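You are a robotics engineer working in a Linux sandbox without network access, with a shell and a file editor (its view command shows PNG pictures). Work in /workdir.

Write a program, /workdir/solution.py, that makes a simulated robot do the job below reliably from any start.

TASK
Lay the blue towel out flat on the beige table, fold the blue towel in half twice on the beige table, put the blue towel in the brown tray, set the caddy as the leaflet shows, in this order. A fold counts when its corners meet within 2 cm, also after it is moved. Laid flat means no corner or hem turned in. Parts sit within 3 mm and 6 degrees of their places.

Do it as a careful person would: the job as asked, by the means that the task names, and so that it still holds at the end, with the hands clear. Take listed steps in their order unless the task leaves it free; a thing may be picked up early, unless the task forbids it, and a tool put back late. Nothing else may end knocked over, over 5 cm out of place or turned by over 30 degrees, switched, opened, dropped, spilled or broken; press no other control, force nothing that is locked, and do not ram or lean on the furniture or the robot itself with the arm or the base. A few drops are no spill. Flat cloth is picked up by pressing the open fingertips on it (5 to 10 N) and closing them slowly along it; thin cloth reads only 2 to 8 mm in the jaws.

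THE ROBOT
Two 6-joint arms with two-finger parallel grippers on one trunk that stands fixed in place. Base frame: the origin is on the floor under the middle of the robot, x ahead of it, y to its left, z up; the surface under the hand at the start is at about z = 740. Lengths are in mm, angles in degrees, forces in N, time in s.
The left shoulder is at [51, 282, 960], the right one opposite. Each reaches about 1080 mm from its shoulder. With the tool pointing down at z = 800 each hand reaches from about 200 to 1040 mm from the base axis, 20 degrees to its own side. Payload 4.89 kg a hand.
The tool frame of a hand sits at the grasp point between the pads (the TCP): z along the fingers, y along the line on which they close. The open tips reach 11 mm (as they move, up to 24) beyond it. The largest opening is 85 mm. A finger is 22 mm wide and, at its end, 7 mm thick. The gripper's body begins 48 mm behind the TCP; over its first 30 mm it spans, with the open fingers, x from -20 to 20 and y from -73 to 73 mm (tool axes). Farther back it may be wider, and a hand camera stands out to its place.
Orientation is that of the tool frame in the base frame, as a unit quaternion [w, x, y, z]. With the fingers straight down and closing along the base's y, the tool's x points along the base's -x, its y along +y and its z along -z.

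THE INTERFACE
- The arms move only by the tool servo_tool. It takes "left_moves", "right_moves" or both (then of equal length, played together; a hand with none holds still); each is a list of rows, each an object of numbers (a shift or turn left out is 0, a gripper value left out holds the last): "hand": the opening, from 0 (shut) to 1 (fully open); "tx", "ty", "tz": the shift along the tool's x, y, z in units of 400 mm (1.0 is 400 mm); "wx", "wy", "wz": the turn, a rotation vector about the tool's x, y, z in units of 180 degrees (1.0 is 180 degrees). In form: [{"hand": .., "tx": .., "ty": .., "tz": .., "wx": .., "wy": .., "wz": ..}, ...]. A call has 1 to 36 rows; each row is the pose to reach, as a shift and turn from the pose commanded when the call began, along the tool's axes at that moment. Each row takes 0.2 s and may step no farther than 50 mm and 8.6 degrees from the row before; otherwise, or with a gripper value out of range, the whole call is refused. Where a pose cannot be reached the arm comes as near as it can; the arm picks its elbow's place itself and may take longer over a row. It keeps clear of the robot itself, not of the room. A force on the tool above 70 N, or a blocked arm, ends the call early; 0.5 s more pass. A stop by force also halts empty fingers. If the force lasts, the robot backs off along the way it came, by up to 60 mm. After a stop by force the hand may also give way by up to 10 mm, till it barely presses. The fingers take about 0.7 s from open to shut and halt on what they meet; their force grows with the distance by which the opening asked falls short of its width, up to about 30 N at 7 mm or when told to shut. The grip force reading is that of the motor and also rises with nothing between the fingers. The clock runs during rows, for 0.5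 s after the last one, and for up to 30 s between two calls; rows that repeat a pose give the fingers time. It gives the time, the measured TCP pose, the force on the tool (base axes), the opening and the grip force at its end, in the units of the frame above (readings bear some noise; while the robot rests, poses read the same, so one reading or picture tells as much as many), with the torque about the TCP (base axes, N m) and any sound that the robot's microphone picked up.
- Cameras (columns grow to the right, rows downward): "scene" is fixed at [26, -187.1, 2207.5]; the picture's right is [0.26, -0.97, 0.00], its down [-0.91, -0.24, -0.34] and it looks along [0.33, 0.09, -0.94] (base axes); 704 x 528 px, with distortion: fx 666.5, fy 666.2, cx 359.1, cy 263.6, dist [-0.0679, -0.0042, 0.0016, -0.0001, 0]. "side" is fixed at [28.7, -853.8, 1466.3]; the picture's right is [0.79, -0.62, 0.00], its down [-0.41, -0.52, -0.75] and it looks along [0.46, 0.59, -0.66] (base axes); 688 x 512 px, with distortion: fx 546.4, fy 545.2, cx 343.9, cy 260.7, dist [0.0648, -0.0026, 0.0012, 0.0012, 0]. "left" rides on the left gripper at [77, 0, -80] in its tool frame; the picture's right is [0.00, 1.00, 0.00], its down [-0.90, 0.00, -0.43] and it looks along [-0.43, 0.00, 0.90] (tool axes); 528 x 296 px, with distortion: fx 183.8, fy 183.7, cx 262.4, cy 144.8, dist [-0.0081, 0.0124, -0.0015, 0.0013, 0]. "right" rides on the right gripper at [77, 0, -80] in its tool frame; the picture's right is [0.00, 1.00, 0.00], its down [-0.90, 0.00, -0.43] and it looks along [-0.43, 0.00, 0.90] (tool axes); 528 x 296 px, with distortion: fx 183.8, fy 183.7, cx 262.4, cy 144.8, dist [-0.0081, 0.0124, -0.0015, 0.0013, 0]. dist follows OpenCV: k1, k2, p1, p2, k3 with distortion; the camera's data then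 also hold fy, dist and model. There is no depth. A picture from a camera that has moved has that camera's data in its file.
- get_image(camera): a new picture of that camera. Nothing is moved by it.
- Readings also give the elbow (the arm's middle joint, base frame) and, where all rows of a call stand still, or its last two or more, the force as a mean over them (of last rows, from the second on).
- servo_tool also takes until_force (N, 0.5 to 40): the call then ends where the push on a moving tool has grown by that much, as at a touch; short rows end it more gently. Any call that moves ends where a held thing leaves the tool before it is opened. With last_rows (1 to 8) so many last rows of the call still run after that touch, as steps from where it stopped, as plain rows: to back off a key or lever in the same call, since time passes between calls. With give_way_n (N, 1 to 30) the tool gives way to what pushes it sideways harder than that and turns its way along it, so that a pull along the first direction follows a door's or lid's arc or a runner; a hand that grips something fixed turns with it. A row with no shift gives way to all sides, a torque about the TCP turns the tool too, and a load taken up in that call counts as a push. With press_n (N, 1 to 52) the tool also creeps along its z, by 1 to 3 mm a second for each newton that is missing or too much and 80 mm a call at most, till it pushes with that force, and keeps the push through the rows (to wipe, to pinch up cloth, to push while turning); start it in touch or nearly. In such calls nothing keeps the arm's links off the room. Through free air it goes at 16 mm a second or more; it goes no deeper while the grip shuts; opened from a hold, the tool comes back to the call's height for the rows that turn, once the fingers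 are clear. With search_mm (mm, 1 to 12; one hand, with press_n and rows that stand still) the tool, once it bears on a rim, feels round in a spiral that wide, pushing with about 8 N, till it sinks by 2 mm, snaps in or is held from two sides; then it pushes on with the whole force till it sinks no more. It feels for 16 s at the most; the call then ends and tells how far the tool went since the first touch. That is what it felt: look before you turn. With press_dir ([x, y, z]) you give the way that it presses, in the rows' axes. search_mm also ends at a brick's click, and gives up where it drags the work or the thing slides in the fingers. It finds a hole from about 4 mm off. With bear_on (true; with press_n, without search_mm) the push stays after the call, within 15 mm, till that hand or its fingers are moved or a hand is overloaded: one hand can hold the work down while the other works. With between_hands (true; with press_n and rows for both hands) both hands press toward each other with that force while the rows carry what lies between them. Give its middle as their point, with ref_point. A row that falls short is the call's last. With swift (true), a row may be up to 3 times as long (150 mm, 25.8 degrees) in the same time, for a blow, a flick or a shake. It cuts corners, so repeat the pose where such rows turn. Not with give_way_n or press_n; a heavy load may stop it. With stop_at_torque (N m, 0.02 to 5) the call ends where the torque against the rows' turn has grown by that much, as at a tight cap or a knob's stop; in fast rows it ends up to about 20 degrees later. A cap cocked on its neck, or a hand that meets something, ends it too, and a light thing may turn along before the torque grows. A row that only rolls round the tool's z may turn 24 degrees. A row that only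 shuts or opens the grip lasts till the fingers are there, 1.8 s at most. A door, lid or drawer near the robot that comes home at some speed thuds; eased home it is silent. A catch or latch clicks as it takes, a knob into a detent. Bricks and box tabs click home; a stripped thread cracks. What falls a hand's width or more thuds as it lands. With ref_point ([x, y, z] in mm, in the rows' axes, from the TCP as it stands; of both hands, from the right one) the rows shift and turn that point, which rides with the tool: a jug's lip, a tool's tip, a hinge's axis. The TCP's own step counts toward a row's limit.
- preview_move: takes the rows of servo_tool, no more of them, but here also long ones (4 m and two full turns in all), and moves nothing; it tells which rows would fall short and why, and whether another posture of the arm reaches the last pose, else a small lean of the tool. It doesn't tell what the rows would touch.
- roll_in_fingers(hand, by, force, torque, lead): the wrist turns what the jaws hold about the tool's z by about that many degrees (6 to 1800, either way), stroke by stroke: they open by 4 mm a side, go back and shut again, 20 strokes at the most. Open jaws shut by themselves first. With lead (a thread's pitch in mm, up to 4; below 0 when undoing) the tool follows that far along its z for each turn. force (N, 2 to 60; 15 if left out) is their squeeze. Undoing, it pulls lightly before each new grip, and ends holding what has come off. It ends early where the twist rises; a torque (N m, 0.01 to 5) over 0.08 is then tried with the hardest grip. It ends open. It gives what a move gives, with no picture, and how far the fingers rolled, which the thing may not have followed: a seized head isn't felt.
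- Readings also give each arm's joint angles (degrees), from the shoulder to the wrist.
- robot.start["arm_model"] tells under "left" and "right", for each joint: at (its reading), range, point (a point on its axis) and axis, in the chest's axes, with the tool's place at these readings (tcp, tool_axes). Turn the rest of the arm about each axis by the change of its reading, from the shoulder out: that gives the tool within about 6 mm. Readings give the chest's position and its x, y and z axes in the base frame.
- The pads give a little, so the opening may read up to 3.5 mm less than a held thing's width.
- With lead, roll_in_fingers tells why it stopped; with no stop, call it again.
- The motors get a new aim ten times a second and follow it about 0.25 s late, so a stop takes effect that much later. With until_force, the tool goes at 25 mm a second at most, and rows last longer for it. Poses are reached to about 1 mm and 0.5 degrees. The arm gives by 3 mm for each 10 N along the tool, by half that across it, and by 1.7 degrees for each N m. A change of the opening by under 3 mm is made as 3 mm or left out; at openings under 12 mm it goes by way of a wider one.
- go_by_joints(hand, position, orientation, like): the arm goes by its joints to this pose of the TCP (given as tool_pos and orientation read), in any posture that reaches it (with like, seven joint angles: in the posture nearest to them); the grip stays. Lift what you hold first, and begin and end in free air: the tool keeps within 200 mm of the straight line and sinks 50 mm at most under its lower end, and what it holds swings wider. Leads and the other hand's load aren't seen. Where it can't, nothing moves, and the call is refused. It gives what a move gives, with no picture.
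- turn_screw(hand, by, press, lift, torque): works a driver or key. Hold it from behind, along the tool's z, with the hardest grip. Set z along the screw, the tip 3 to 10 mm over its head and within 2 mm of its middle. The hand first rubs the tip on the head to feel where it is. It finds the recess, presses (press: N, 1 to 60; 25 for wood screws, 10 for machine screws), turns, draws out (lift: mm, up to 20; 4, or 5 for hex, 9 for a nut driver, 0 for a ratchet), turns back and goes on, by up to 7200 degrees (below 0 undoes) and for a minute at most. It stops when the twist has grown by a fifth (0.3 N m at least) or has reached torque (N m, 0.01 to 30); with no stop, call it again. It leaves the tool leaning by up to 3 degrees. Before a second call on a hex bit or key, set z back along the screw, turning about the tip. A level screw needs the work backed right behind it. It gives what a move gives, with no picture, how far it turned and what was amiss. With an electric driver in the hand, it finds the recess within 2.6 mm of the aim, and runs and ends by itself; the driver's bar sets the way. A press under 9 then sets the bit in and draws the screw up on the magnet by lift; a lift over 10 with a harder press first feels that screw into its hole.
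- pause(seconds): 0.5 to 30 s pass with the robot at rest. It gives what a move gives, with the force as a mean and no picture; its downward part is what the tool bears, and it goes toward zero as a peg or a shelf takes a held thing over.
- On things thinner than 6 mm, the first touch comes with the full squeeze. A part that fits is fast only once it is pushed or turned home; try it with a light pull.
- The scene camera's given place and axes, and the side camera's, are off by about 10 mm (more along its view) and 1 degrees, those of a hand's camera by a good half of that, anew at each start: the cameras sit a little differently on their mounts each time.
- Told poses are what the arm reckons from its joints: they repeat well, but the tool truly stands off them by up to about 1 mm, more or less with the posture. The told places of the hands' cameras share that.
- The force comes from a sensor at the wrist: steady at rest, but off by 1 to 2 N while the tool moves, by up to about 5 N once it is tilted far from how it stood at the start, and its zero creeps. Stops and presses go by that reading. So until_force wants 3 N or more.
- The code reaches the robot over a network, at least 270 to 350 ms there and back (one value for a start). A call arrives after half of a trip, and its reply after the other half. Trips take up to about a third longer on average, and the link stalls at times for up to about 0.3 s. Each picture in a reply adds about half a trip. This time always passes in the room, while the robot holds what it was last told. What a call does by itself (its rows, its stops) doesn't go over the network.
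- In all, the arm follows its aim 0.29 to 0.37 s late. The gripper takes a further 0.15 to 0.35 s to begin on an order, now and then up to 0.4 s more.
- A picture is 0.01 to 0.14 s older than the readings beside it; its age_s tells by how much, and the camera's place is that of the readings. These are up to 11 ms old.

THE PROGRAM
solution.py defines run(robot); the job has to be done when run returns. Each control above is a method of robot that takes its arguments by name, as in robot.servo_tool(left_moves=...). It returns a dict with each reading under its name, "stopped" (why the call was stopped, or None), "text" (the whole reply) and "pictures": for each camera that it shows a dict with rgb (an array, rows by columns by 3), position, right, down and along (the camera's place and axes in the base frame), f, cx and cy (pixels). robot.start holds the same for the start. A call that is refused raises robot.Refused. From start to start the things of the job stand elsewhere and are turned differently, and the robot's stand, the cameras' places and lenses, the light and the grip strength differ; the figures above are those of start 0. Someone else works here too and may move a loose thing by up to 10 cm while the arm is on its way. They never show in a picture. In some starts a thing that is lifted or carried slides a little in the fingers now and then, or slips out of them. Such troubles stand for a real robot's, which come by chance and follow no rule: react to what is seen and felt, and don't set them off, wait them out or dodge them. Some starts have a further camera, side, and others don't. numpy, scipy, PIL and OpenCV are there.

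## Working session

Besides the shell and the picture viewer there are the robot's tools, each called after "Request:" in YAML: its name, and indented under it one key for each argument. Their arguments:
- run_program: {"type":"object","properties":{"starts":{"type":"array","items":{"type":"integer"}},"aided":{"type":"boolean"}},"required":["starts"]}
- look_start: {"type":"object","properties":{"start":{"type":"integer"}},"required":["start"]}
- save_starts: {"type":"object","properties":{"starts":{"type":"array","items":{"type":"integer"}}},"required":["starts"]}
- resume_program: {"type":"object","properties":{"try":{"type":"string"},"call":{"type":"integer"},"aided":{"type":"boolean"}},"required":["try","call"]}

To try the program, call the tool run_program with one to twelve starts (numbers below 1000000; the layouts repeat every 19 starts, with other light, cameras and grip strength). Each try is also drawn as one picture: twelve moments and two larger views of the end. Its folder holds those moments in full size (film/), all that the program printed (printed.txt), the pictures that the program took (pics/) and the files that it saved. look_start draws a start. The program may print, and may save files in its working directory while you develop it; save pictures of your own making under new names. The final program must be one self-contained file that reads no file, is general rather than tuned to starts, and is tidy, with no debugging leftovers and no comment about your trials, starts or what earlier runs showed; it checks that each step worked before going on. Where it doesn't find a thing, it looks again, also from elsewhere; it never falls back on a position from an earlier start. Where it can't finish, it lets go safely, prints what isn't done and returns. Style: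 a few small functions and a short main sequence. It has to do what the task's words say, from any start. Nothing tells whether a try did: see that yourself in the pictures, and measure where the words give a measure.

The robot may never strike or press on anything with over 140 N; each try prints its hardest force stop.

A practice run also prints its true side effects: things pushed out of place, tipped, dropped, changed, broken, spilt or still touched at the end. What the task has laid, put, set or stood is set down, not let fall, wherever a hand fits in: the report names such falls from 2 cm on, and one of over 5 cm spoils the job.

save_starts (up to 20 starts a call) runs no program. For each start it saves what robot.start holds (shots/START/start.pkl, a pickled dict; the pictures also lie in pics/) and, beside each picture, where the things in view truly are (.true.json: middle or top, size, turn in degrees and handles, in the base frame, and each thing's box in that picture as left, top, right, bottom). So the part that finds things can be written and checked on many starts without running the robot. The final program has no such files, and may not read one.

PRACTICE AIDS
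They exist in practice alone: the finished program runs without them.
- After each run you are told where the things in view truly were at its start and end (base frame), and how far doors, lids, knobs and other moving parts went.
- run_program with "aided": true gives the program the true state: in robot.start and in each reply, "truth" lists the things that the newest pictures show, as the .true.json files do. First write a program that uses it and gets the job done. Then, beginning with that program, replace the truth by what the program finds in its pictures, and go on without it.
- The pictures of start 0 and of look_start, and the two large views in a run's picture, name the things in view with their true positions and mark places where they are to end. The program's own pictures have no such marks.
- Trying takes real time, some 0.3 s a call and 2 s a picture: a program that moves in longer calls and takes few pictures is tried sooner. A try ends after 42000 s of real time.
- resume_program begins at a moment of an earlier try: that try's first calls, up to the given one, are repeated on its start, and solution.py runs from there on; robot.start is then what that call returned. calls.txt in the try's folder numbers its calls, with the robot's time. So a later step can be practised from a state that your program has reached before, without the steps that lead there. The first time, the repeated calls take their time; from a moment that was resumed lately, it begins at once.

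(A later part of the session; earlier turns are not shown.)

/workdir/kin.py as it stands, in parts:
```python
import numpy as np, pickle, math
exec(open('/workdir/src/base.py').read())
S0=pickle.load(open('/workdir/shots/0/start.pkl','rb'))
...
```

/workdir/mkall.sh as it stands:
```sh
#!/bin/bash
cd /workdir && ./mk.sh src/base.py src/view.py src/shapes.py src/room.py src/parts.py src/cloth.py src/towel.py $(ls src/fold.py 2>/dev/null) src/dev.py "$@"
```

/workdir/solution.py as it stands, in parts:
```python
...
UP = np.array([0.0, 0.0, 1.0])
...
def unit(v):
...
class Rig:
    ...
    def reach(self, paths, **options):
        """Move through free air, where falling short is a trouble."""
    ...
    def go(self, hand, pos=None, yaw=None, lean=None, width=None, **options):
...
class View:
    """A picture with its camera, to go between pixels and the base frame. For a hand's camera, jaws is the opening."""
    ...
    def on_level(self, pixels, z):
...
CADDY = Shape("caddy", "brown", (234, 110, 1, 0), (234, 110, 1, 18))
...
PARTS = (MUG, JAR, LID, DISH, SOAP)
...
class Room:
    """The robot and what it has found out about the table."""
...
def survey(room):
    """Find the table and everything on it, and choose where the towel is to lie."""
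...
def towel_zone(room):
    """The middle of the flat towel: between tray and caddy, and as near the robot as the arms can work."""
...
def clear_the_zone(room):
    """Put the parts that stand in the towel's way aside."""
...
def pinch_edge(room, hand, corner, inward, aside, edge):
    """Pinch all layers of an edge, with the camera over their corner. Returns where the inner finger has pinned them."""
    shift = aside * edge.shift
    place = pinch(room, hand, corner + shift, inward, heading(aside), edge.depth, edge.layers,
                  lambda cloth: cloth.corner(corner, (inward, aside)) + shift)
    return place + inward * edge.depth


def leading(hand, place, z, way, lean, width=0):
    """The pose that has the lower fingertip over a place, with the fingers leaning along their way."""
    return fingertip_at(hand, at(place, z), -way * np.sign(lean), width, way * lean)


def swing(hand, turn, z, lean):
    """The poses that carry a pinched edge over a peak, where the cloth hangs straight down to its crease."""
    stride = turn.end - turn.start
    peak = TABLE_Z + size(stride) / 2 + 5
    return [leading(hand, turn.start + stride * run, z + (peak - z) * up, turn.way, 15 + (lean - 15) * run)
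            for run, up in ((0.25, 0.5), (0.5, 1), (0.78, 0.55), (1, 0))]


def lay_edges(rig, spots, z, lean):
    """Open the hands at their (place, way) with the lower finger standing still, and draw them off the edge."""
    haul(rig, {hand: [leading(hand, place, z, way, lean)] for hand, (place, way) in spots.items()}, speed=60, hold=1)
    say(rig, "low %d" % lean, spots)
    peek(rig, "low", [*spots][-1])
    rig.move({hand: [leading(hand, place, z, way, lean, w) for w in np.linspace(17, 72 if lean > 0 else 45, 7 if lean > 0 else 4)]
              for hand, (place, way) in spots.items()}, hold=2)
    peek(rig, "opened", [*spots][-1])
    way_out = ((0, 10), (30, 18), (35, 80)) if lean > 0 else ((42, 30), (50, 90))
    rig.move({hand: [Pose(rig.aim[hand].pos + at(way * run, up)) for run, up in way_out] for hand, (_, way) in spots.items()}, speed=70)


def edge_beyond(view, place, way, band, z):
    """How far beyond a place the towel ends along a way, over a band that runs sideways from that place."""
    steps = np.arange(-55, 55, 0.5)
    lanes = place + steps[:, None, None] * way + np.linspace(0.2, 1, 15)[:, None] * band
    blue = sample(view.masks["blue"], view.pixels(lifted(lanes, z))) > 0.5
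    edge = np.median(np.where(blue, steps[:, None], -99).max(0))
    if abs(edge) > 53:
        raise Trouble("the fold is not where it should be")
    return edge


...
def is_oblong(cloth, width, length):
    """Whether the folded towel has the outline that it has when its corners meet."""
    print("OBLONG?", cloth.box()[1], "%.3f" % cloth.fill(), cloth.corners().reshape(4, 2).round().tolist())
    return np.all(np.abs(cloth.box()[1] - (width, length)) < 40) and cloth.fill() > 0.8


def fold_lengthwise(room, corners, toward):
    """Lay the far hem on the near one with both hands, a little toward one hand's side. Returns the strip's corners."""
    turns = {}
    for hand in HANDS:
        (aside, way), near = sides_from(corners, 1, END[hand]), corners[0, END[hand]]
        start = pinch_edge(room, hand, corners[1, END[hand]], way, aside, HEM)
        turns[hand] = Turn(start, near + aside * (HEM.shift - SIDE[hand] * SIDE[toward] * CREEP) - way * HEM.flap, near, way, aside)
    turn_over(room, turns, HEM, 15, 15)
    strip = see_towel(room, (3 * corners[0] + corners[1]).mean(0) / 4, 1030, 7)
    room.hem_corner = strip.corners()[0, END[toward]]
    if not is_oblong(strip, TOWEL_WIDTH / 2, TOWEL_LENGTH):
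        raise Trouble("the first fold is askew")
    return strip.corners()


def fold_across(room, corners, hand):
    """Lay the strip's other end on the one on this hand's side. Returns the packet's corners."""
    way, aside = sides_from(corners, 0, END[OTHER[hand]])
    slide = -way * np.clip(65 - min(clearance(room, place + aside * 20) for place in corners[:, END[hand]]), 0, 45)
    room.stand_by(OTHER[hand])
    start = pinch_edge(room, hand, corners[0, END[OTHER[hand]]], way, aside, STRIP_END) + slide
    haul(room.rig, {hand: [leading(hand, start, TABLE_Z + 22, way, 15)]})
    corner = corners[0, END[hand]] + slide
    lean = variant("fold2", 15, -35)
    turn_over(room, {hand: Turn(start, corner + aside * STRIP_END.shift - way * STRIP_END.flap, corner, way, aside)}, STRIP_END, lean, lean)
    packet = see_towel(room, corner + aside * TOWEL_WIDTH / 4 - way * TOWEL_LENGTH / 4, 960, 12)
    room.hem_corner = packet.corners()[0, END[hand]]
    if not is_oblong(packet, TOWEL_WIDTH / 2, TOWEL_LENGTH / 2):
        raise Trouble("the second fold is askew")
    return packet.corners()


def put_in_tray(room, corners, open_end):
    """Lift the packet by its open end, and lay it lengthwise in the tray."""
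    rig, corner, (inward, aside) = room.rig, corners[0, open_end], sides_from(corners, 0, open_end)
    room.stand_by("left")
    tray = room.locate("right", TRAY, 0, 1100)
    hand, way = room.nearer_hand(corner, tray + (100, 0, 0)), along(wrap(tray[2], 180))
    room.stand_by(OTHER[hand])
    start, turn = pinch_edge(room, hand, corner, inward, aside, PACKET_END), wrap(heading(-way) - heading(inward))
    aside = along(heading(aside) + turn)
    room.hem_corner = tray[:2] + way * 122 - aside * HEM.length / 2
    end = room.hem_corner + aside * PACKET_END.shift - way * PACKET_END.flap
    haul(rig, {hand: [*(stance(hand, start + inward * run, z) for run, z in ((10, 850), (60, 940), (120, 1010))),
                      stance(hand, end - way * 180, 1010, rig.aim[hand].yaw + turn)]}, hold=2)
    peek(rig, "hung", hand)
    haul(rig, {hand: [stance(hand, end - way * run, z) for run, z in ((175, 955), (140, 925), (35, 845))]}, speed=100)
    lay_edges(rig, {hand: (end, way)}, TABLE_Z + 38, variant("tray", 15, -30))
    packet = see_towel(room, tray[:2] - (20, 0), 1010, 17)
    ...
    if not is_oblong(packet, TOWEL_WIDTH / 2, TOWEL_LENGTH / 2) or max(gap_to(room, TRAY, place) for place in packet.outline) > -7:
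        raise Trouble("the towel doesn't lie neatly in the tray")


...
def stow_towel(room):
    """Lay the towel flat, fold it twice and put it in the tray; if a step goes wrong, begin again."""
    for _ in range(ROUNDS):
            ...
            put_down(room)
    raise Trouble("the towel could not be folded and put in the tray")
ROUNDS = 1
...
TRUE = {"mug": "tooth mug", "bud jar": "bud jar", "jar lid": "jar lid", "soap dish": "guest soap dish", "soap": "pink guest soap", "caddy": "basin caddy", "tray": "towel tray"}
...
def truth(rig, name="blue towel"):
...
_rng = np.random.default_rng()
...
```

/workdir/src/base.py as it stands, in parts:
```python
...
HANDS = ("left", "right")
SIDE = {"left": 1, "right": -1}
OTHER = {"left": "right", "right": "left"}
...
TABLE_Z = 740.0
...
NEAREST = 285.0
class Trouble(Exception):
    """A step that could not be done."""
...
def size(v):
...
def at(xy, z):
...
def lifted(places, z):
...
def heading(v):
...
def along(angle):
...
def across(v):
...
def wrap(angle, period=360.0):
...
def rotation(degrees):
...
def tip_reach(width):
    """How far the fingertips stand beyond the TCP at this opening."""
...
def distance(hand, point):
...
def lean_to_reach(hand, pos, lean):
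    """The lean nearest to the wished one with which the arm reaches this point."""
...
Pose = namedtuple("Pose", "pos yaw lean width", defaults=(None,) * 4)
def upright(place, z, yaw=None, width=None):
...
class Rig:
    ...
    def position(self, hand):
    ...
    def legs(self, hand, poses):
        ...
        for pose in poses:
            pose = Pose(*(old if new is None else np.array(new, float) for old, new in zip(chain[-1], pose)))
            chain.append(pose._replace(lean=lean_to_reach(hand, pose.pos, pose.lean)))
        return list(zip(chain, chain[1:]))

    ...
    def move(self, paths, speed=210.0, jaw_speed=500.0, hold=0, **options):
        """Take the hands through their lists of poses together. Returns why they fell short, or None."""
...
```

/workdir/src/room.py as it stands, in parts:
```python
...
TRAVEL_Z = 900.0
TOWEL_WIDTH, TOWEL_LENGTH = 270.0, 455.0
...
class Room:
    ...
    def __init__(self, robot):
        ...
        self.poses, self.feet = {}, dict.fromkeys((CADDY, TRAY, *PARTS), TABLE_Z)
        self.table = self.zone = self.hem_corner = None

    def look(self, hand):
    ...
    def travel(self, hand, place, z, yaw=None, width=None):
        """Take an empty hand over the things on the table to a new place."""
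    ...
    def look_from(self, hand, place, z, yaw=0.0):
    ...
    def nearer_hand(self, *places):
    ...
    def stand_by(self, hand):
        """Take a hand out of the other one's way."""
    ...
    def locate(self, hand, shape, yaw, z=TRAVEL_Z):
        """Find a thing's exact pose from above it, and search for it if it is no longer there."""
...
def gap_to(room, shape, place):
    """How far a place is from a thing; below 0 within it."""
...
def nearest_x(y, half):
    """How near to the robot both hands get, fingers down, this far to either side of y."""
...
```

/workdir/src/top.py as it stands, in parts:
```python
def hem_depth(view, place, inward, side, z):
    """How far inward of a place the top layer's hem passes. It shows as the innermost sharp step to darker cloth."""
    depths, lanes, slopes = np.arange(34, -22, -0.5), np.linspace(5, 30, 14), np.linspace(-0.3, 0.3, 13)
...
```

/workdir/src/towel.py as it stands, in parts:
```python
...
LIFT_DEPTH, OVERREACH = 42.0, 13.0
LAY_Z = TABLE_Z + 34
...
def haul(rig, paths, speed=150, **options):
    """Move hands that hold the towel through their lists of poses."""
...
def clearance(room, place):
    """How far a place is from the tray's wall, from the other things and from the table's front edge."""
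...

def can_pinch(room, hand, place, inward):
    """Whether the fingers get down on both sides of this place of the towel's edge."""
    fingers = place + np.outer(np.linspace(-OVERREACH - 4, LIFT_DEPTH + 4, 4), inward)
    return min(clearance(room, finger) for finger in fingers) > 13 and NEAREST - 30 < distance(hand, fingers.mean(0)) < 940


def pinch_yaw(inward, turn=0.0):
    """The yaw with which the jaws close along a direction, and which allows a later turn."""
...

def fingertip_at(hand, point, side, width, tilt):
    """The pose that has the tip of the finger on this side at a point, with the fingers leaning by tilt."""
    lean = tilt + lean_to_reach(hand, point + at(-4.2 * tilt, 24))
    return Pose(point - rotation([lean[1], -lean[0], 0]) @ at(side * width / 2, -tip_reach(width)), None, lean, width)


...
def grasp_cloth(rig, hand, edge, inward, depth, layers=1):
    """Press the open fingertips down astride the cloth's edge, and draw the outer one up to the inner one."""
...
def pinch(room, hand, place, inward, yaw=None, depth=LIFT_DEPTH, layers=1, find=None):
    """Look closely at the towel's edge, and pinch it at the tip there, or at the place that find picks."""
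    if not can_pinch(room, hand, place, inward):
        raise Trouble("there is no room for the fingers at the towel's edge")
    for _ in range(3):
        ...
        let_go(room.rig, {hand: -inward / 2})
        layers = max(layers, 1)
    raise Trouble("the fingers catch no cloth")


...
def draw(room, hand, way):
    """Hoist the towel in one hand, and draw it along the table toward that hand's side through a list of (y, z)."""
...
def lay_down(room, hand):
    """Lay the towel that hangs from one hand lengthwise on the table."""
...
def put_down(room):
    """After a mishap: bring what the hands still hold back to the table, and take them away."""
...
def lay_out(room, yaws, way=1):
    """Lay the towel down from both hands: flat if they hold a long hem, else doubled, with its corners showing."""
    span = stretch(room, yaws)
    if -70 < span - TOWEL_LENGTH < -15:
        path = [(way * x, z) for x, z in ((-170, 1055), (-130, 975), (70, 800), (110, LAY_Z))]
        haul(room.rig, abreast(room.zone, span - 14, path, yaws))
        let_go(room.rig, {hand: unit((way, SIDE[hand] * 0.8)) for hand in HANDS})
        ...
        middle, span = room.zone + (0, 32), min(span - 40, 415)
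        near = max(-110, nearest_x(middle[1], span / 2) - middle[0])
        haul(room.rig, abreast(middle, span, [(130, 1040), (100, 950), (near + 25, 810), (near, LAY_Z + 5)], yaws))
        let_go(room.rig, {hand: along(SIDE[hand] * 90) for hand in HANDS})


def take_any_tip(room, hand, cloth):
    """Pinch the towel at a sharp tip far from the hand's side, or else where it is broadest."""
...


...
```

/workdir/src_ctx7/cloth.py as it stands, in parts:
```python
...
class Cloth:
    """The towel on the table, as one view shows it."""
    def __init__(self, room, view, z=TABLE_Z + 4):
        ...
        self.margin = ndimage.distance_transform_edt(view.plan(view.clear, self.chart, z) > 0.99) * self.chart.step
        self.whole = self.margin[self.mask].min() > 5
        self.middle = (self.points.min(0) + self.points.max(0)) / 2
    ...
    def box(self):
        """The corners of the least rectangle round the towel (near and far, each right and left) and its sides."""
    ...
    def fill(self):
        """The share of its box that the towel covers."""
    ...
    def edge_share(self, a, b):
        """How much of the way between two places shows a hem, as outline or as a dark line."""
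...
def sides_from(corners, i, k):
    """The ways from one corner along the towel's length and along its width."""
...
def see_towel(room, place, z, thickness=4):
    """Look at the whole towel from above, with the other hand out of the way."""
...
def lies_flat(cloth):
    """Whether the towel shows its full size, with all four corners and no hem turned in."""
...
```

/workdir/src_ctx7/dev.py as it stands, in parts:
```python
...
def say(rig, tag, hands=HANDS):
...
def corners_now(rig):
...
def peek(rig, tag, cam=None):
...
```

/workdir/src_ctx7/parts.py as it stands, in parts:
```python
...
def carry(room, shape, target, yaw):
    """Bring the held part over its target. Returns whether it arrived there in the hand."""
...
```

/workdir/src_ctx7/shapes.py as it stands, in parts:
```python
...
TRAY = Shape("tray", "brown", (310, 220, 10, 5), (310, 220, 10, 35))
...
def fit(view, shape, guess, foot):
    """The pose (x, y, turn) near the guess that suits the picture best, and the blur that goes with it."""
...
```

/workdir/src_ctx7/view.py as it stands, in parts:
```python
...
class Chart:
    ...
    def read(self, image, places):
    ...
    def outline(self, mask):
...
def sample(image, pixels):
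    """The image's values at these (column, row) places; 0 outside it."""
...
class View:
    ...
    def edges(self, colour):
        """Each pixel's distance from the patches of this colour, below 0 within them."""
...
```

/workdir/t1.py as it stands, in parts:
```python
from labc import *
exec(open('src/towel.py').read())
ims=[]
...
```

```bash
cd /workdir; python3 - <<'EOF'
def sub(f,a,b):
    s=open(f).read(); assert s.count(a)==1,(f,a,s.count(a)); open(f,'w').write(s.replace(a,b))
sub('src/base.py','''            pose = Pose(*(old if new is None else np.array(new, float) for old, new in zip(chain[-1], pose)))
            chain.append(pose._replace(lean=lean_to_reach(hand, pose.pos, pose.lean)))
''','''            full = Pose(*(old if new is None else np.array(new, float) for old, new in zip(chain[-1], pose)))
            chain.append(full if pose.pos is None else full._replace(lean=lean_to_reach(hand, full.pos, full.lean)))
''')
sub('src/room.py','self.table = self.zone = self.hem_corner = None','self.table = self.zone = self.open_corner = None\n        self.shunned = []')
sub('src/cloth.py','self.margin[self.mask].min() > 5','self.margin[self.mask].min() > 22')
f='src/towel.py'
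sub(f,'''def can_pinch(room, hand, place, inward):
    """Whether the fingers get down on both sides of this place of the towel's edge."""
    fingers = place + np.outer(np.linspace(-OVERREACH - 4, LIFT_DEPTH + 4, 4), inward)
    return min(clearance(room, finger) for finger in fingers) > 13 and NEAREST - 30 < distance(hand, fingers.mean(0)) < 940
''','''def has_room(room, place, inward):
    """Whether the fingers get down on both sides of this place of the towel's edge."""
    return min(clearance(room, place + inward * depth) for depth in np.linspace(-OVERREACH - 4, LIFT_DEPTH + 4, 4)) > 13


def can_pinch(room, hand, tip):
    """Whether a tip lies free, is reached with the fingers about upright, and hasn't been tried in vain."""
    swerve = lean_to_reach(hand, at(tip.place + tip.inward * 20, TABLE_Z + 20), tip.inward * 3) - tip.inward * 3
    tried = any(size(tip.place - place) < 25 for place in room.shunned)
    return has_room(room, tip.place, tip.inward) and abs(swerve @ tip.inward) < 5 and size(swerve) < 15 and not tried
''')
sub(f,'''def fingertip_at(hand, point, side, width, tilt):
    """The pose that has the tip of the finger on this side at a point, with the fingers leaning by tilt."""
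    lean = tilt + lean_to_reach(hand, point + at(-4.2 * tilt, 24))
    return Pose(point - rotation([lean[1], -lean[0], 0]) @ at(side * width / 2, -tip_reach(width)), None, lean, width)
''','''def fingertip_at(hand, point, side, width, lean):
    """The pose that has the tip of the finger on this side at a point, with the fingers leaning so if they can."""
    def tcp(lean):
        return point - rotation([lean[1], -lean[0], 0]) @ at(side * width / 2, -tip_reach(width))
    lean = lean_to_reach(hand, tcp(lean), lean)
    return Pose(tcp(lean), None, lean, width)
''')
sub(f,'''    if not can_pinch(room, hand, place, inward):
        raise Trouble("there is no room''','''    if not has_room(room, place, inward):
        raise Trouble("there is no room''')
sub(f,'''        layers = max(layers, 1)
    raise Trouble("the fingers catch no cloth")
''','''        layers += layers < 1
    room.shunned.append(place)
    raise Trouble("the fingers catch no cloth")
''')
sub(f,'''    if -70 < span - TOWEL_LENGTH < -15:
        path = [(way * x, z) for x, z in ((-170, 1055), (-130, 975), (70, 800), (110, LAY_Z))]
''','''    room.shunned.clear()
    if -115 < span - TOWEL_LENGTH < -15:
        path = [(min(way * x, 175), z) for x, z in ((-205, 1022), (-105, 972), (75, 800), (110, LAY_Z))]
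''')
sub(f,'''near = max(-110, nearest_x(middle[1], span / 2) - middle[0])''','''near = max(-110, nearest_x(middle[1], span / 2) + 25 - middle[0])''')
sub(f,'''(near + 25, 810)''','''(near + 25, 810)''')
s=open(f).read(); i=s.index('def take_any_tip'); 
s=s[:i]+'''def take_any_tip(room, hand, cloth, open_corner):
    """Pinch the towel at the top layers' corner if it is folded, else at a sharp tip, else where it is broadest."""
    tips = [tip for tip in cloth.tips() if can_pinch(room, hand, tip)]
    peeled = [tip for tip in tips if open_corner is not None and size(tip.place - open_corner) < 60]
    if tips:
        tip = min(peeled or tips, key=lambda tip: tip.share + SIDE[hand] * tip.place[1] / 2000)
        print("TIP", "peel" * bool(peeled), tip, len(tips))
        pinch(room, hand, tip.place, tip.inward, layers=-(cloth.spread < 0.4) if peeled else 1)
        return
    depth = ndimage.distance_transform_edt(cloth.mask)[cloth.mask] * cloth.chart.step
    _, place = max(zip(depth[::20], cloth.points[::20]), key=lambda pair: min(pair[0], clearance(room, pair[1]) - 30))
    room.travel(hand, place, TRAVEL_Z, 0)
    if not grasp_cloth(room.rig, hand, place - (0, 14), along(90), LIFT_DEPTH):
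        raise Trouble("the fingers catch no cloth")


def lay_from_tip(room, cloth, open_corner):
    """Trail the towel from one hand and take its hindmost corner with the other. Returns whether both laid it down."""
    holder = room.nearer_hand(room.zone)
    taker, side = OTHER[holder], SIDE[holder]
    take_any_tip(room, holder, cloth, open_corner)
    room.shunned.clear()
    draw(room, holder, ((-190, 1150), (-230, 1310), (-215, 1275), (255, 1085)))
    peek(room.rig, "trailed")
    trailed = Cloth(room, room.look_from(taker, room.zone + (-45, -side * 100), 950))
    tip = min(trailed.tips(), key=lambda tip: side * tip.place[1], default=None)
    print("TRAILING", tip, tip and size(tip.place - room.rig.position(holder)[:2]))
    if tip is None or size(tip.place - room.rig.position(holder)[:2]) < 210:
        lay_down(room, holder)
        return False
    pinch(room, taker, tip.place, tip.inward)
    lay_out(room, dict.fromkeys(HANDS, 0))
    return True


def long_hem(room, cloth, doubled, open_corner):
    """The two corners, right and left, of a long hem that lies on top; None if there is none to take."""
    hems = []
    for right, left in itertools.combinations(sorted(cloth.tips(0.41), key=lambda tip: tip.place[1]), 2):
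        hem = left.place - right.place
        slant = abs(heading(hem) - 90)
        opens = open_corner is not None and min(size(tip.place - open_corner) for tip in (right, left)) < 60
        if -65 < size(hem) - TOWEL_LENGTH < 25 and slant < 60 and (cloth.spread > 0.75 or doubled and slant > 19 or opens):
            shown = cloth.edge_share(right.place, left.place)
            print("HEM", right, left, round(size(hem)), round(slant), round(shown, 2), can_pinch(room, "right", right), can_pinch(room, "left", left))
            if shown > 0.5 and can_pinch(room, "right", right) and can_pinch(room, "left", left):
                merit = shown - abs(size(hem) - TOWEL_LENGTH) / 300 - right.share - left.share
                hems.append((merit, {"right": right, "left": left}))
    return max(hems, key=lambda hem: hem[0], default=(0, None))[1]


def lay_from_hem(room, cloth, hem, layers):
    """Lift the towel by the corners of a long hem, and draw it out flat behind them."""
    edge = hem["left"].place - hem["right"].place
    turn = 90 - heading(edge)
    for hand in HANDS:
        pinch(room, hand, hem[hand].place, hem[hand].inward, pinch_yaw(hem[hand].inward, turn), layers=layers)
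    way = np.sign((cloth.points.mean(0) - hem["left"].place) @ across(edge))
    lay_out(room, {hand: room.rig.aim[hand].yaw + turn for hand in HANDS}, way)


def lay_flat(room):
    """Spread the towel till it is seen to lie flat and free. Returns its corners."""
    doubled = False
    for _ in range(ATTEMPTS):
        open_corner, room.open_corner = room.open_corner, None
        try:
            cloth = see_towel(room, room.zone, 1120)
            if lies_flat(cloth) and min(clearance(room, corner) for corner in cloth.corners().reshape(4, 2)) > 3:
                return cloth.corners()
            hem, doubled = long_hem(room, cloth, doubled, open_corner), False
            if hem:
                lay_from_hem(room, cloth, hem, int(open_corner is None))
            else:
                doubled = lay_from_tip(room, cloth, open_corner)
        except Trouble:
            put_down(room)
    raise Trouble("the towel could not be laid flat")
ATTEMPTS = 20
'''
open(f,'w').write(s)
EOF
cat > src/fold.py <<'EOF'


# ---------------------------------------------------------------- seeing the layers

def edge_beyond(view, place, way, band, z):
    """How far beyond a place the towel ends along a way, over a band that runs sideways from that place."""
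    steps = np.arange(-55, 55, 0.5)
    lanes = place + steps[:, None, None] * way + np.linspace(0.2, 1, 15)[:, None] * band
    blue = sample(view.masks["blue"], view.pixels(lifted(lanes, z))) > 0.5
    edge = np.median(np.where(blue, steps[:, None], -99).max(0))
    if abs(edge) > 53:
        raise Trouble("the fold is not where it should be")
    return edge


def hem_depth(view, place, inward, side, z):
    """How far inward of a place the top layer's hem passes. It shows as the innermost sharp step to darker cloth."""
    depths, lanes, slopes = np.arange(34, -22, -0.5), np.linspace(5, 30, 14), np.linspace(-0.3, 0.3, 13)
    pixels = view.pixels(lifted(place + np.add.outer(depths, np.outer(slopes, lanes))[..., None] * inward + lanes[:, None] * side, z))
    light = np.log(sample(view.rgb[..., 2], pixels) + 2) - np.clip(sample(view.edges("blue"), pixels) + 0.5, 0, 1)
    sharp = ndimage.gaussian_filter1d(light, 6, 0, 1) - ndimage.gaussian_filter1d(light, 2, 0, 1)
    steps = np.clip(sharp, -0.025, 0.04).mean(2).max(1)
    return depths[np.argmax((steps == ndimage.maximum_filter1d(steps, 9)) & (steps >= min(steps.max(), 0.014)))]


def layer_corners(room, hand, place, inward, aside, layers):
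    """Look straight down on a corner of the folded towel. Returns the top layer's corner and the two outermost ones."""
    z, inwards = TABLE_Z + 6 * layers, np.array([inward, aside])
    cloth = Cloth(room, room.look_from(hand, place + aside * 68 + inward * 8, z + 65, heading(aside)), z - layers * 2)
    top = place = cloth.corner(place, inwards)
    for ways in (inwards, inwards[::-1]) * 2:
        top = top + ways[0] * hem_depth(cloth.view, top, *ways, z)
    rim = cloth.outline[np.linalg.norm(cloth.outline - place, axis=1) < 45]
    seen = np.array([top, *rim[np.argmin(rim @ inwards.T @ [[3, 1], [1, 3]], 0)]])
    print("LAYERS", layers, hand, "seen", seen.round(1).tolist(), "in", inwards.round(3).tolist(), corners_now(room.rig))
    return seen


def is_oblong(cloth, width, length):
    """Whether the folded towel has the outline that it has when its corners meet."""
    print("OBLONG?", cloth.box()[1], "%.3f" % cloth.fill(), cloth.corners().reshape(4, 2).round().tolist())
    return np.all(np.abs(cloth.box()[1] - (width, length)) < 40) and cloth.fill() > 0.8


# ---------------------------------------------------------------- folding the towel

# For an edge of so many layers: how far in it is pinched, and how far from its corner; how far its corner comes to
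# lie beyond the fingertips and beside them once it is let go; how much higher than half its way it is swung.
Edge = namedtuple("Edge", "layers depth shift flap side slack")
HEM, STRIP_END = Edge(1, 41, 28, 45.5, 23.5, 8), Edge(2, 48, 47, 41, 44.5, 13)
PACKET_END = Edge(4, 48, 58, 60, 58, 0)
STRIP_WIDTH = 139.0
# The second fold makes the inner layers creep out by twice this, so the first one lays its hem this far aside.
CREEP = 12.0
END = {"right": 0, "left": 1}
# A pinched edge on its way from start to end, near the corner that it is to meet; aside leads along the edge.
Turn = namedtuple("Turn", "start end corner way aside slack")


def pinch_edge(room, hand, corner, inward, aside, edge):
    """Pinch all layers of an edge, with the camera over their corner. Returns where the inner finger has pinned them."""
    shift = aside * edge.shift
    place = pinch(room, hand, corner + shift, inward, heading(aside), edge.depth, edge.layers,
                  lambda cloth: cloth.corner(corner, (inward, aside)) + shift)
    return place + inward * edge.depth


def leading(hand, place, z, way, lean, width=0):
    """The pose that has the lower fingertip over a place, with the fingers leaning along their way."""
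    return fingertip_at(hand, at(place, z), -way * np.sign(lean), width, way * lean)


def swing(hand, turn, z, lean):
    """The poses that carry a pinched edge over a peak, where the cloth hangs straight down to its crease."""
    stride = turn.end - turn.start
    peak, ahead = TABLE_Z + size(stride) / 2 + turn.slack, turn.way * (turn.slack - 5)
    return [leading(hand, turn.start + stride * run + ahead * up, z + (peak - z) * up, turn.way, 15 + (lean - 15) * run)
            for run, up in ((0.25, 0.5), (0.5, 1), (0.78, 0.55), (1, 0))]


def lay_edges(rig, spots, z, lean):
    """Open the hands at their (place, way) with the lower finger standing still, and draw them off the edge."""
    haul(rig, {hand: [leading(hand, place, z, way, lean)] for hand, (place, way) in spots.items()}, speed=60, hold=1)
    say(rig, "low %d" % lean, spots)
    peek(rig, "low", [*spots][-1])
    rig.move({hand: [leading(hand, place, z, way, lean, w) for w in np.linspace(17, 72 if lean > 0 else 45, 7 if lean > 0 else 4)]
              for hand, (place, way) in spots.items()}, hold=2)
    way_out = ((0, 10), (30, 18), (35, 80)) if lean > 0 else ((42, 30), (50, 90))
    rig.move({hand: [Pose(rig.aim[hand].pos + at(way * run, up)) for run, up in way_out] for hand, (_, way) in spots.items()}, speed=70)


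def follow(view, turn, z):
    """The turn, shifted along with the lower corner as this view shows it."""
    corner = turn.corner + turn.way * edge_beyond(view, turn.corner, turn.way, turn.aside * 22, z)
    slid = corner - turn.aside * edge_beyond(view, corner, -turn.aside, -turn.way * 20, z) - turn.corner
    return turn._replace(start=turn.start + slid, end=turn.end + slid, corner=turn.corner + slid)


def close_in(room, turns, edge, z, lean):
    """Bring the held edge over the lower corners, which slide easily. Returns the turns, and how taut each fold is."""
    for again in (True, True, True, False):
        views = {hand: room.look(hand) for hand in turns}
        turns, old = {hand: follow(views[hand], turn, TABLE_Z + 3 * edge.layers) for hand, turn in turns.items()}, turns
        slid = {hand: turns[hand].corner - old[hand].corner for hand in turns}
        print("FOLLOW", edge.layers, {h: (slid[h].round(1).tolist(), t.corner.round(1).tolist(), t.end.round(1).tolist()) for h, t in turns.items()}, corners_now(room.rig))
        if not again or max(map(size, slid.values())) < 2.6:
            break
        haul(room.rig, {hand: [leading(hand, turn.end, z, turn.way, lean)] for hand, turn in turns.items()}, speed=60, hold=1)
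    if edge is HEM:
        return turns, {hand: edge_beyond(views[hand], turn.corner - turn.way * STRIP_WIDTH, -turn.way, turn.aside * 35, TABLE_Z + 6)
                       for hand, turn in turns.items()}
    return turns, {hand: 12 * (slid[hand] @ turn.way > 2.6) for hand, turn in turns.items()}


def turn_over(room, turns, edge, lean):
    """Swing the pinched edge over, anew if its crease lies wrong, and lay it down. Returns the lower corners."""
    z, back = TABLE_Z + 8 + 12 * edge.layers, dict.fromkeys(turns, [])
    for again in (True, True, False):
        haul(room.rig, {hand: back[hand] + swing(hand, turn, z, lean) for hand, turn in turns.items()}, speed=120, hold=1)
        turns, taut = close_in(room, turns, edge, z, lean)
        print("TAUT", edge.layers, {h: float(t) for h, t in taut.items()}, [float(t.slack) for t in turns.values()])
        if not again or all(-6 <= excess <= 4.5 for excess in taut.values()):
            break
        back = {hand: swing(hand, turn, z, lean)[2:0:-1] for hand, turn in turns.items()}
        turns = {hand: turn._replace(slack=turn.slack + 0.8 * np.clip(taut[hand], -15, 15)) for hand, turn in turns.items()}
    lay_edges(room.rig, {hand: (turn.end, turn.way) for hand, turn in turns.items()}, TABLE_Z + 8 + 8 * edge.layers, lean)
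    return {hand: turn.corner for hand, turn in turns.items()}


def fold_lengthwise(room, corners, toward):
    """Lay the far hem on the near one with both hands, a little toward one hand's side. Returns the strip's corners."""
    turns = {}
    for hand in HANDS:
        (aside, way), near = sides_from(corners, 1, END[hand]), corners[0, END[hand]]
        start = pinch_edge(room, hand, corners[1, END[hand]], way, aside, HEM)
        turns[hand] = Turn(start, near + aside * (HEM.side - SIDE[hand] * SIDE[toward] * CREEP) - way * HEM.flap, near, way, aside, HEM.slack)
    lower = turn_over(room, turns, HEM, 15)
    room.open_corner = lower[toward]
    for hand, turn in turns.items():
        layer_corners(room, hand, lower[hand], -turn.way, turn.aside, 2)
    strip = see_towel(room, (3 * corners[0] + corners[1]).mean(0) / 4, 1030, 7)
    if not is_oblong(strip, TOWEL_WIDTH / 2, TOWEL_LENGTH):
        raise Trouble("the first fold is askew")
    return strip.corners()


def fold_across(room, corners, hand):
    """Lay the strip's other end on the one on this hand's side. Returns the packet's corners."""
    way, aside = sides_from(corners, 0, END[OTHER[hand]])
    slide = -way * np.clip(80 - clearance(room, corners[0, END[hand]] + aside * PACKET_END.shift), 0, 60)
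    room.stand_by(OTHER[hand])
    start = pinch_edge(room, hand, corners[0, END[OTHER[hand]]], way, aside, STRIP_END) + slide
    haul(room.rig, {hand: [leading(hand, start, TABLE_Z + 22, way, 15)]})
    corner = corners[0, END[hand]] + slide
    turn = Turn(start, corner + aside * STRIP_END.side - way * STRIP_END.flap, corner, way, aside, STRIP_END.slack)
    corner = room.open_corner = turn_over(room, {hand: turn}, STRIP_END, -35)[hand]
    layer_corners(room, hand, corner, -way, aside, 4)
    packet = see_towel(room, corner + aside * TOWEL_WIDTH / 4 - way * TOWEL_LENGTH / 4, 960, 12)
    if not is_oblong(packet, TOWEL_WIDTH / 2, TOWEL_LENGTH / 2):
        raise Trouble("the second fold is askew")
    return packet.corners()


def put_in_tray(room, corners, open_end):
    """Lift the packet by its open end, and lay it lengthwise in the tray."""
    rig, corner, (inward, aside) = room.rig, corners[0, open_end], sides_from(corners, 0, open_end)
    room.stand_by("left")
    tray = room.locate("right", TRAY, 0, 1100)
    hand, way = room.nearer_hand(corner, tray + (100, 0, 0)), along(wrap(tray[2], 180) + 180 * (tray[0] > 595))
    room.stand_by(OTHER[hand])
    start, turn = pinch_edge(room, hand, corner, inward, aside, PACKET_END), wrap(heading(-way) - heading(inward))
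    aside = along(heading(aside) + turn)
    room.open_corner = tray[:2] + way * 122 - aside * STRIP_WIDTH / 2
    end = room.open_corner + aside * PACKET_END.side - way * PACKET_END.flap
    haul(rig, {hand: [*(upright(start + inward * run, z) for run, z in ((10, 850), (60, 940), (120, 1010))),
                      upright(end - way * 180, 1010, rig.aim[hand].yaw + turn)]}, hold=2)
    peek(rig, "hung", hand)
    haul(rig, {hand: [upright(end - way * run, z) for run, z in ((175, 955), (140, 925), (35, 845))]}, speed=100)
    lay_edges(rig, {hand: (end, way)}, TABLE_Z + 38, -30)
    layer_corners(room, hand, room.open_corner, -way, aside, 5)
    packet = see_towel(room, tray[:2] - (20, 0), 1010, 17)
    room.poses[TRAY] = fit(packet.view, TRAY, tray, TABLE_Z)[:3]
    print("IN TRAY", room.poses[TRAY], max(gap_to(room, TRAY, place) for place in packet.outline))
    if not is_oblong(packet, TOWEL_WIDTH / 2, TOWEL_LENGTH / 2) or max(gap_to(room, TRAY, place) for place in packet.outline) > -7:
        raise Trouble("the towel doesn't lie neatly in the tray")


def fold_twice(room, corners):
    hand = min(HANDS, key=lambda hand: max(distance(hand, corner) for corner in corners[0]) + 60 * SIDE[hand])
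    return fold_across(room, fold_lengthwise(room, corners, hand), hand), END[hand]


def stow_towel(room):
    """Lay the towel flat, fold it twice and put it in the tray; if a step goes wrong, begin again."""
    for _ in range(ROUNDS):
        corners = lay_flat(room)
        try:
            return put_in_tray(room, *fold_twice(room, corners))
        except Trouble:
            put_down(room)
    raise Trouble("the towel could not be folded and put in the tray")
ROUNDS = 1
EOF
cat exp/r.py exp/states.py | cut -c1-260; cat mkresume.py
```

```text
def run(robot):
    room, t = restore(robot)
    FORCED.update(fold1=-35, fold2=-35, tray=-30)
    with contextlib.suppress(Trouble):
        corners = see_towel(room, room.zone, 1120).corners()
        print("CORNERS", corners.reshape(4, 2).round().tolist())
        fold_and_stow(room, corners)
    global ATTEMPTS
    ATTEMPTS = 2
    with contextlib.suppress(Trouble):
        put_down(room)
        lay_flat(room)


STATES = {306.7: {'mounts': {'right': [5.937097054509427, -2.7638997278136186, -6.357309922448961, -0.5085649456189374, 0.11164159997037958, -0.35844680317093863], 'left': [0.08823558095662042, 7.8008322877500165, -4.121553722002775, 0.17164930883041116, 0.018

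def restore(robot):
    room = Room(robot)
    t = min(STATES, key=lambda t: abs(t - robot.start["time"]))
    d = STATES[t]
    room.mounts = {h: np.array(m) for h, m in d["mounts"].items()}
    room.zone, room.table = np.array(d["zone"]), np.array(d["table"])
    for shape in (CADDY, TRAY, *PARTS):
        room.poses[shape], room.feet[shape] = np.array(d["poses"][shape.name][0]), d["poses"][shape.name][1]
    return room, t
# mkresume.py RUN:TIME ... -> exp/states.py with the room's knowledge at these moments
import sys,glob,pickle,numpy as np
out={}
for a in sys.argv[1:]:
    run,t=a.split(':'); t=float(t); d={'mounts':{}}
    for f in sorted(glob.glob(f'runs/{run}/s[0-9]*.pkl')):
        s=pickle.load(open(f,'rb'))
        if s['state']['time']>t+0.05: break
        if 'mount' in s:
            d['mounts'][list(s['pics'])[0]]=s['mount'].tolist()
            if s['zone'] is not None: d.update(zone=s['zone'].tolist(),table=s['table'].tolist(),poses={k:(np.asarray(p).tolist(),float(z)) for k,(p,z) in s['poses'].items()})
    out[t]=d
open('exp/states.py','w').write('\n\nSTATES = %r\n'%out+'''
def restore(robot):
    room = Room(robot)
    t = min(STATES, key=lambda t: abs(t - robot.start["time"]))
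    d = STATES[t]
    room.mounts = {h: np.array(m) for h, m in d["mounts"].items()}
    room.zone, room.table = np.array(d["zone"]), np.array(d["table"])
    for shape in (CADDY, TRAY, *PARTS):
        room.poses[shape], room.feet[shape] = np.array(d["poses"][shape.name][0]), d["poses"][shape.name][1]
    return room, t
''')
```

```bash
cd /workdir; cat > exp/carry.py <<'EOF'


# name: pin (inward, aside), closing way toward the pinned finger, width, rolling?, release
CARRY = {"A": ((48, 58), (1, 0), 61, True, "slide"), "B": ((62, 50), (1, 0), 75, True, "slide"),
         "C": ((107, 55), (1, 0), 85, False, "press"), "D": ((107, 55), (1, 0), 85, False, "free"),
         "F": ((88, 45), (1, 0), 68, False, "slide"), "E": ((30, 25), (0, -1), 85, False, "press")}


def spread_now(rig):
    t = truth(rig)
    c = np.array(t["own_corners"])[:, :2] if t else np.zeros((1, 2))
    return np.linalg.norm(c[:, None] - c, axis=-1).max()


def carry_test(room, corners, open_end, name):
    rig, corner, (inward, aside) = room.rig, corners[0, open_end], sides_from(corners, 0, open_end)
    hand, frame = ("right", "left")[open_end], np.array([inward, aside])
    offset, closing, width, rolling, how = CARRY[name]
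    closing = np.array(closing) @ frame
    print("CARRY", name, "t=%.0f" % rig.state["time"], "in", frame.round(3).tolist(), corners_now(rig))
    room.stand_by(OTHER[hand])
    if rolling:
        pin = pinch_edge(room, hand, corner, inward, aside, Edge(4, *offset, 0, 0, 0))
    else:
        yaw = heading(aside) if name != "E" else heading(inward)
        cloth = Cloth(room, room.look_from(hand, corner + aside * 58 + inward * 30, TRAVEL_Z, yaw), TABLE_Z + 13)
        pin = cloth.corner(corner, frame) + np.array(offset) @ frame
        first, *rest = (fingertip_at(hand, at(pin, TABLE_Z + 13), closing, w, np.zeros(2)) for w in np.linspace(width, 30, 4))
        rig.reach({hand: [first._replace(pos=at(first.pos, 850)), Pose(first.pos + UP * 32)]})
        rig.go(hand, first.pos - UP * 12, speed=50, until_force=4)
        say(rig, "touch %.1f" % (rig.position(hand)[2] - first.pos[2]), [hand])
        rest = [pose._replace(pos=pose.pos + rig.aim[hand].pos - first.pos) for pose in rest]
        rig.move({hand: [*rest, Pose(width=0)]}, speed=22, press_n=7)
        rig.go(hand, rig.position(hand) + UP * 12, speed=60)
        say(rig, "shut", [hand])
        peek(rig, "shut", hand)
    way = -inward
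    home = corners[0, open_end] + np.clip(room.zone + (-115, -SIDE[OTHER[hand]] * 185) - corners[0, open_end], -25, 25)
    end = home + np.array(offset) @ frame + (inward * 12 if how == "slide" and rolling else 0)
    haul(rig, {hand: [*(upright(pin + inward * run, z) for run, z in ((10, 850), (60, 940), (120, 1010))), upright(end - way * 180, 1010)]}, hold=2)
    say(rig, "hung", [hand])
    peek(rig, "hung", hand)
    haul(rig, {hand: [upright(end - way * run, z) for run, z in ((175, 955), (140, 925), (35, 845))]}, speed=100)
    if how == "slide":
        lay_edges(rig, {hand: (end, way)}, TABLE_Z + 33, -30)
    else:
        def pose(z, w):
            return fingertip_at(hand, at(end, z), closing, w, np.zeros(2))
        haul(rig, {hand: [pose(TABLE_Z + 28, 0)]}, speed=60, hold=1)
        peek(rig, "low", hand)
        if how == "press":
            rig.move({hand: [pose(TABLE_Z + 2, 0)]}, speed=30, until_force=3.5)
            z = rig.aim[hand].pos[2] - tip_reach(0)
            say(rig, "pressed %.1f" % z, [hand])
            rig.move({hand: [pose(z, w) for w in np.linspace(20, width, 5)]}, speed=22, press_n=4)
        else:
            rig.move({hand: [pose(TABLE_Z + 28, w) for w in np.linspace(17, width, 7)]}, speed=40, hold=1)
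        peek(rig, "opened", hand)
        rig.go(hand, rig.aim[hand].pos + UP * 70, speed=70)
    room.open_corner = home
    packet = see_towel(room, home + aside * 68 + inward * 110, 960, 12)
    print("CARRIED", name, corners_now(rig))
    is_oblong(packet, 135, 227)
    layer_corners(room, hand, packet.corners()[0, open_end], inward, aside, 4)
    return packet.corners()


class TimeUp(Exception):
    pass
_see = see_towel
def see_towel(room, place, z, thickness=4):
    if thickness == 4 and room.rig.state["time"] > LIMIT:
        raise TimeUp
    return _see(room, place, z, thickness)
LIMIT = 900


def towel_round(room):
    import traceback
    try:
        print("ROUND t=%.0f" % room.rig.state["time"])
        corners, open_end = fold_twice(room, lay_flat(room))
        for name in _rng.permutation(list(CARRY))[:5]:
            if spread_now(room.rig) > 36 or room.rig.state["time"] > LIMIT + 150:
                break
            corners = carry_test(room, corners, open_end, str(name))
        if spread_now(room.rig) < 36 and room.rig.state["time"] < LIMIT + 150:
            print("CARRY T", corners_now(room.rig))
            put_in_tray(room, corners, open_end)
            print("STOWED")
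    except Trouble:
        put_down(room)
    except TimeUp:
        raise
    except Exception:
        print("CRASH", traceback.format_exc())
        put_down(room)


def run(robot):
    room = Room(robot)
    with contextlib.suppress(Trouble, TimeUp):
        survey(room)
        print("SURVEY", room.table, room.zone)
        clear_the_zone(room)
        for _ in range(4):
            towel_round(room)
EOF
cat > mock.py <<'EOF'
# kinematic mock: checks rows, renders a rectangle of towel whose size follows the stage
import os,sys,pickle,copy as cp,numpy as np,cv2
os.makedirs('/tmp/mock',exist_ok=True); os.chdir('/tmp/mock')
out=sys.stdout
exec(open('/workdir/solution.py').read())
K=int(sys.argv[1]); S=pickle.load(open(f'/workdir/shots/{K}/start.pkl','rb')); T=pickle.load(open('/workdir/truth.pkl','rb'))[K]
class Mock:
    class Refused(Exception): pass
    def __init__(s): s.start=S; s.st={k:cp.deepcopy(v) for k,v in S.items() if k!='pictures'}; s.st['stopped']=None; s.rect=None; s.n=0
    def R(s,h): return Rotation.from_quat(np.roll(s.st[h+'_orientation'],-1))
    def servo_tool(s,left_moves=None,right_moves=None,**o):
        if left_moves and right_moves: assert len(left_moves)==len(right_moves)
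        s.st['stopped']=None
        for h,rows in (('left',left_moves),('right',right_moves)):
            if not rows: continue
            assert 1<=len(rows)<=36
            p,r=np.zeros(3),Rotation.identity(); P,R=np.array(s.st[h+'_tool_pos']),s.R(h)
            for w in rows:
                q,t=np.array([w['tx'],w['ty'],w['tz']])*400,Rotation.from_rotvec(np.array([w['wx'],w['wy'],w['wz']])*np.pi)
                assert size(q-p)<=50 and np.degrees((r.inv()*t).magnitude())<=8.6,('row',q-p,np.degrees((r.inv()*t).magnitude())); p,r=q,t
                z=(R*r).as_matrix()[:,2]; pos=P+R.apply(p); lean=unit(z[:2])*np.degrees(np.arccos(min(1,-z[2])))
                if distance(h,pos-242*z)<272: print('NEAR',h,pos.round(),lean.round(),file=out)
                if 'until_force' in o and pos[2]<768: s.st['stopped']='force on the tool changed'; break
            s.st[h+'_tool_pos']=P+R.apply(p); s.st[h+'_orientation']=np.roll((R*r).as_quat(),1); s.st[h+'_gripper_width']=max(w['hand']*85,5); s.st[h+'_grasp_force']=25
            s.st['time']+=0.2*len(rows)/(1+bool(left_moves and right_moves))
        s.st['time']+=0.8
        return dict(s.st,text='')
    def get_image(s,camera):
        p=dict(S['pictures'][camera])
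        if camera in HANDS:
            R=s.R(camera); p.update(position=s.st[camera+'_tool_pos']+R.apply([77,0,-80]),right=R.apply([0,1,0]),down=R.apply([-0.902,0,-0.431]),along=R.apply([-0.431,0,0.902]))
            v=View(p); H,W=p['rgb'].shape[:2]; xy=v.on_level(np.indices((W,H)).T.reshape(-1,2),745).reshape(H,W,2)
            im=np.zeros((H,W,3))+(200,180,140)
            im[(np.abs(xy-room.poses[TRAY][:2])<(160,115)).all(-1)]=(130,95,65)
            im[(np.abs(xy-s.rect[0])<np.array(s.rect[1])/2).all(-1)]=(60,115,180); p['rgb']=(im+np.random.randn(H,W,3)).astype(np.uint8)
        s.st['time']+=0.5
        return dict(s.st,pictures={camera:p})
robot=Mock(); room=Room(robot); tc=np.array(T['beige table']['centre'][:2] if 'beige table' in T else np.array(T['towel tray']['centre'][:2])+(160,380))
room.table=np.array([tc-(355,645),tc+(355,645)])
for sh in (CADDY,TRAY,*PARTS):
    t=T[TRUE[sh.name]]; room.poses[sh]=np.array([*t['centre'][:2],t['yaw']+90*(sh is TRAY)])
room.zone=Z=towel_zone(room)
for k,sh in enumerate(PARTS): room.poses[sh]=np.array([Z[0],Z[1]+420+40*k,0])
robot.rect=(Z,(270,454))
_lay=lay_edges
def lay_edges(rig,spots,z,lean):
    _lay(rig,spots,z,lean); h=[*spots][-1]; place,way=spots[h]
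    if z<757: robot.rect=(Z-(67,0),(136,454))
    elif z>777: robot.rect=(room.poses[TRAY][:2],(235,136))
_sw=turn_over
def turn_over(room,turns,edge,lean):
    t=[*turns.values()][0]
    robot.rect=(Z-(67,0),(136,454)) if edge is HEM else (t.corner+t.aside*68-t.way*115,(136,230))
    return _sw(room,turns,edge,lean)
room.locate=lambda hand,shape,yaw,z=900:(room.look_from(hand,room.poses[shape],z,yaw),room.poses[shape])[1]
exec(open('/workdir/'+sys.argv[2]).read())
print('t',robot.st['time'],file=out)
EOF
cat > m1.py <<'EOF'
cloth=see_towel(room,Z,1120)
hem=long_hem(room,cloth,False,None); lay_from_hem(room,cloth,hem,1); lay_from_tip(room,cloth,cloth.corners()[0,0]); lay_out(room,dict.fromkeys(HANDS,0),-1); put_down(room)
corners,oe=fold_twice(room,lay_flat(room))
for n in CARRY: corners=carry_test(room,corners,oe,n)
put_in_tray(room,corners,oe)
EOF
./mkall.sh exp/carry.py; for k in 8 12 4; do echo == $k; python3 mock.py $k m1.py 2>&1 | tail -8; grep -c . /tmp/mock/log.txt; grep "TROUBLE\|WHY" /tmp/mock/log.txt | cut -c1-200 | head -5; done
```

```text
1484 /workdir/solution.py
== 8
Traceback (most recent call last):
  File "/workdir/mock.py", line 38, in <module>
    robot=Mock(); room=Room(robot); tc=np.array(T['beige table']['centre'][:2] if 'beige table' in T else np.array(T['towel tray']['centre'][:2])+(160,380))
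                                                ~~~~~~~~~~~~~~~~^^^^^^^^^^
KeyError: 'centre'
0
== 12
Traceback (most recent call last):
  File "/workdir/mock.py", line 38, in <module>
    robot=Mock(); room=Room(robot); tc=np.array(T['beige table']['centre'][:2] if 'beige table' in T else np.array(T['towel tray']['centre'][:2])+(160,380))
                                                ~~~~~~~~~~~~~~~~^^^^^^^^^^
KeyError: 'centre'
0
== 4
Traceback (most recent call last):
  File "/workdir/mock.py", line 38, in <module>
    robot=Mock(); room=Room(robot); tc=np.array(T['beige table']['centre'][:2] if 'beige table' in T else np.array(T['towel tray']['centre'][:2])+(160,380))
                                                ~~~~~~~~~~~~~~~~^^^^^^^^^^
KeyError: 'centre'
0
```

```bash
cd /workdir; sed -i "s/tc=np.array(T\['beige table'\].*/tc=np.array(T['towel tray']['centre'][:2])+(160,380)/" mock.py; for k in 8 12 4; do echo == $k; python3 mock.py $k m1.py 2>&1 | tail -8; grep -c . /tmp/mock/log.txt; grep "TROUBLE\|WHY" /tmp/mock/log.txt | cut -c1-200 | head -5; done
```

```text
== 8
  File "/workdir/mock.py", line 56, in <module>
    exec(open('/workdir/'+sys.argv[2]).read())
    ~~~~^^^^^^^^^^^^^^^^^^^^^^^^^^^^^^^^^^^^^^
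  File "<string>", line 2, in <module>
  File "<string>", line 1026, in lay_out
  File "<string>", line 1016, in stretch
  File "<string>", line 899, in haul
Trouble: the towel slipped out of the fingers
28
TROUBLE the towel slipped out of the fingers
== 12
  File "/workdir/mock.py", line 56, in <module>
    exec(open('/workdir/'+sys.argv[2]).read())
    ~~~~^^^^^^^^^^^^^^^^^^^^^^^^^^^^^^^^^^^^^^
  File "<string>", line 2, in <module>
  File "<string>", line 1026, in lay_out
  File "<string>", line 1016, in stretch
  File "<string>", line 899, in haul
Trouble: the towel slipped out of the fingers
28
TROUBLE the towel slipped out of the fingers
== 4
  File "/workdir/mock.py", line 56, in <module>
    exec(open('/workdir/'+sys.argv[2]).read())
    ~~~~^^^^^^^^^^^^^^^^^^^^^^^^^^^^^^^^^^^^^^
  File "<string>", line 2, in <module>
  File "<string>", line 1026, in lay_out
  File "<string>", line 1016, in stretch
  File "<string>", line 899, in haul
Trouble: the towel slipped out of the fingers
28
TROUBLE the towel slipped out of the fingers
```

```bash
cd /workdir; cat > m1.py <<'EOF'
cloth=see_towel(room,Z,1120)
_st=stretch
hem=long_hem(room,cloth,False,None); lay_from_tip(room,cloth,cloth.corners()[0,0])
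stretch=lambda *a:(_st(*a),410)[1]
lay_from_hem(room,cloth,hem,1); put_down(room)
for h in HANDS: room.rig.go(h,width=0)
lay_out(room,dict.fromkeys(HANDS,0),-1); put_down(room)
corners,oe=fold_twice(room,lay_flat(room))
for n in CARRY: corners=carry_test(room,corners,oe,n)
put_in_tray(room,corners,oe)
EOF
for k in 8 12 4; do echo == $k; python3 mock.py $k m1.py 2>&1 | tail -5; grep -c . /tmp/mock/log.txt; grep "TROUBLE\|WHY" /tmp/mock/log.txt | cut -c1-200 | head -5; done
```

```text
== 8
t 429.5000000000011
166
== 12
t 433.3000000000011
166
== 4
t 442.1000000000011
166
```

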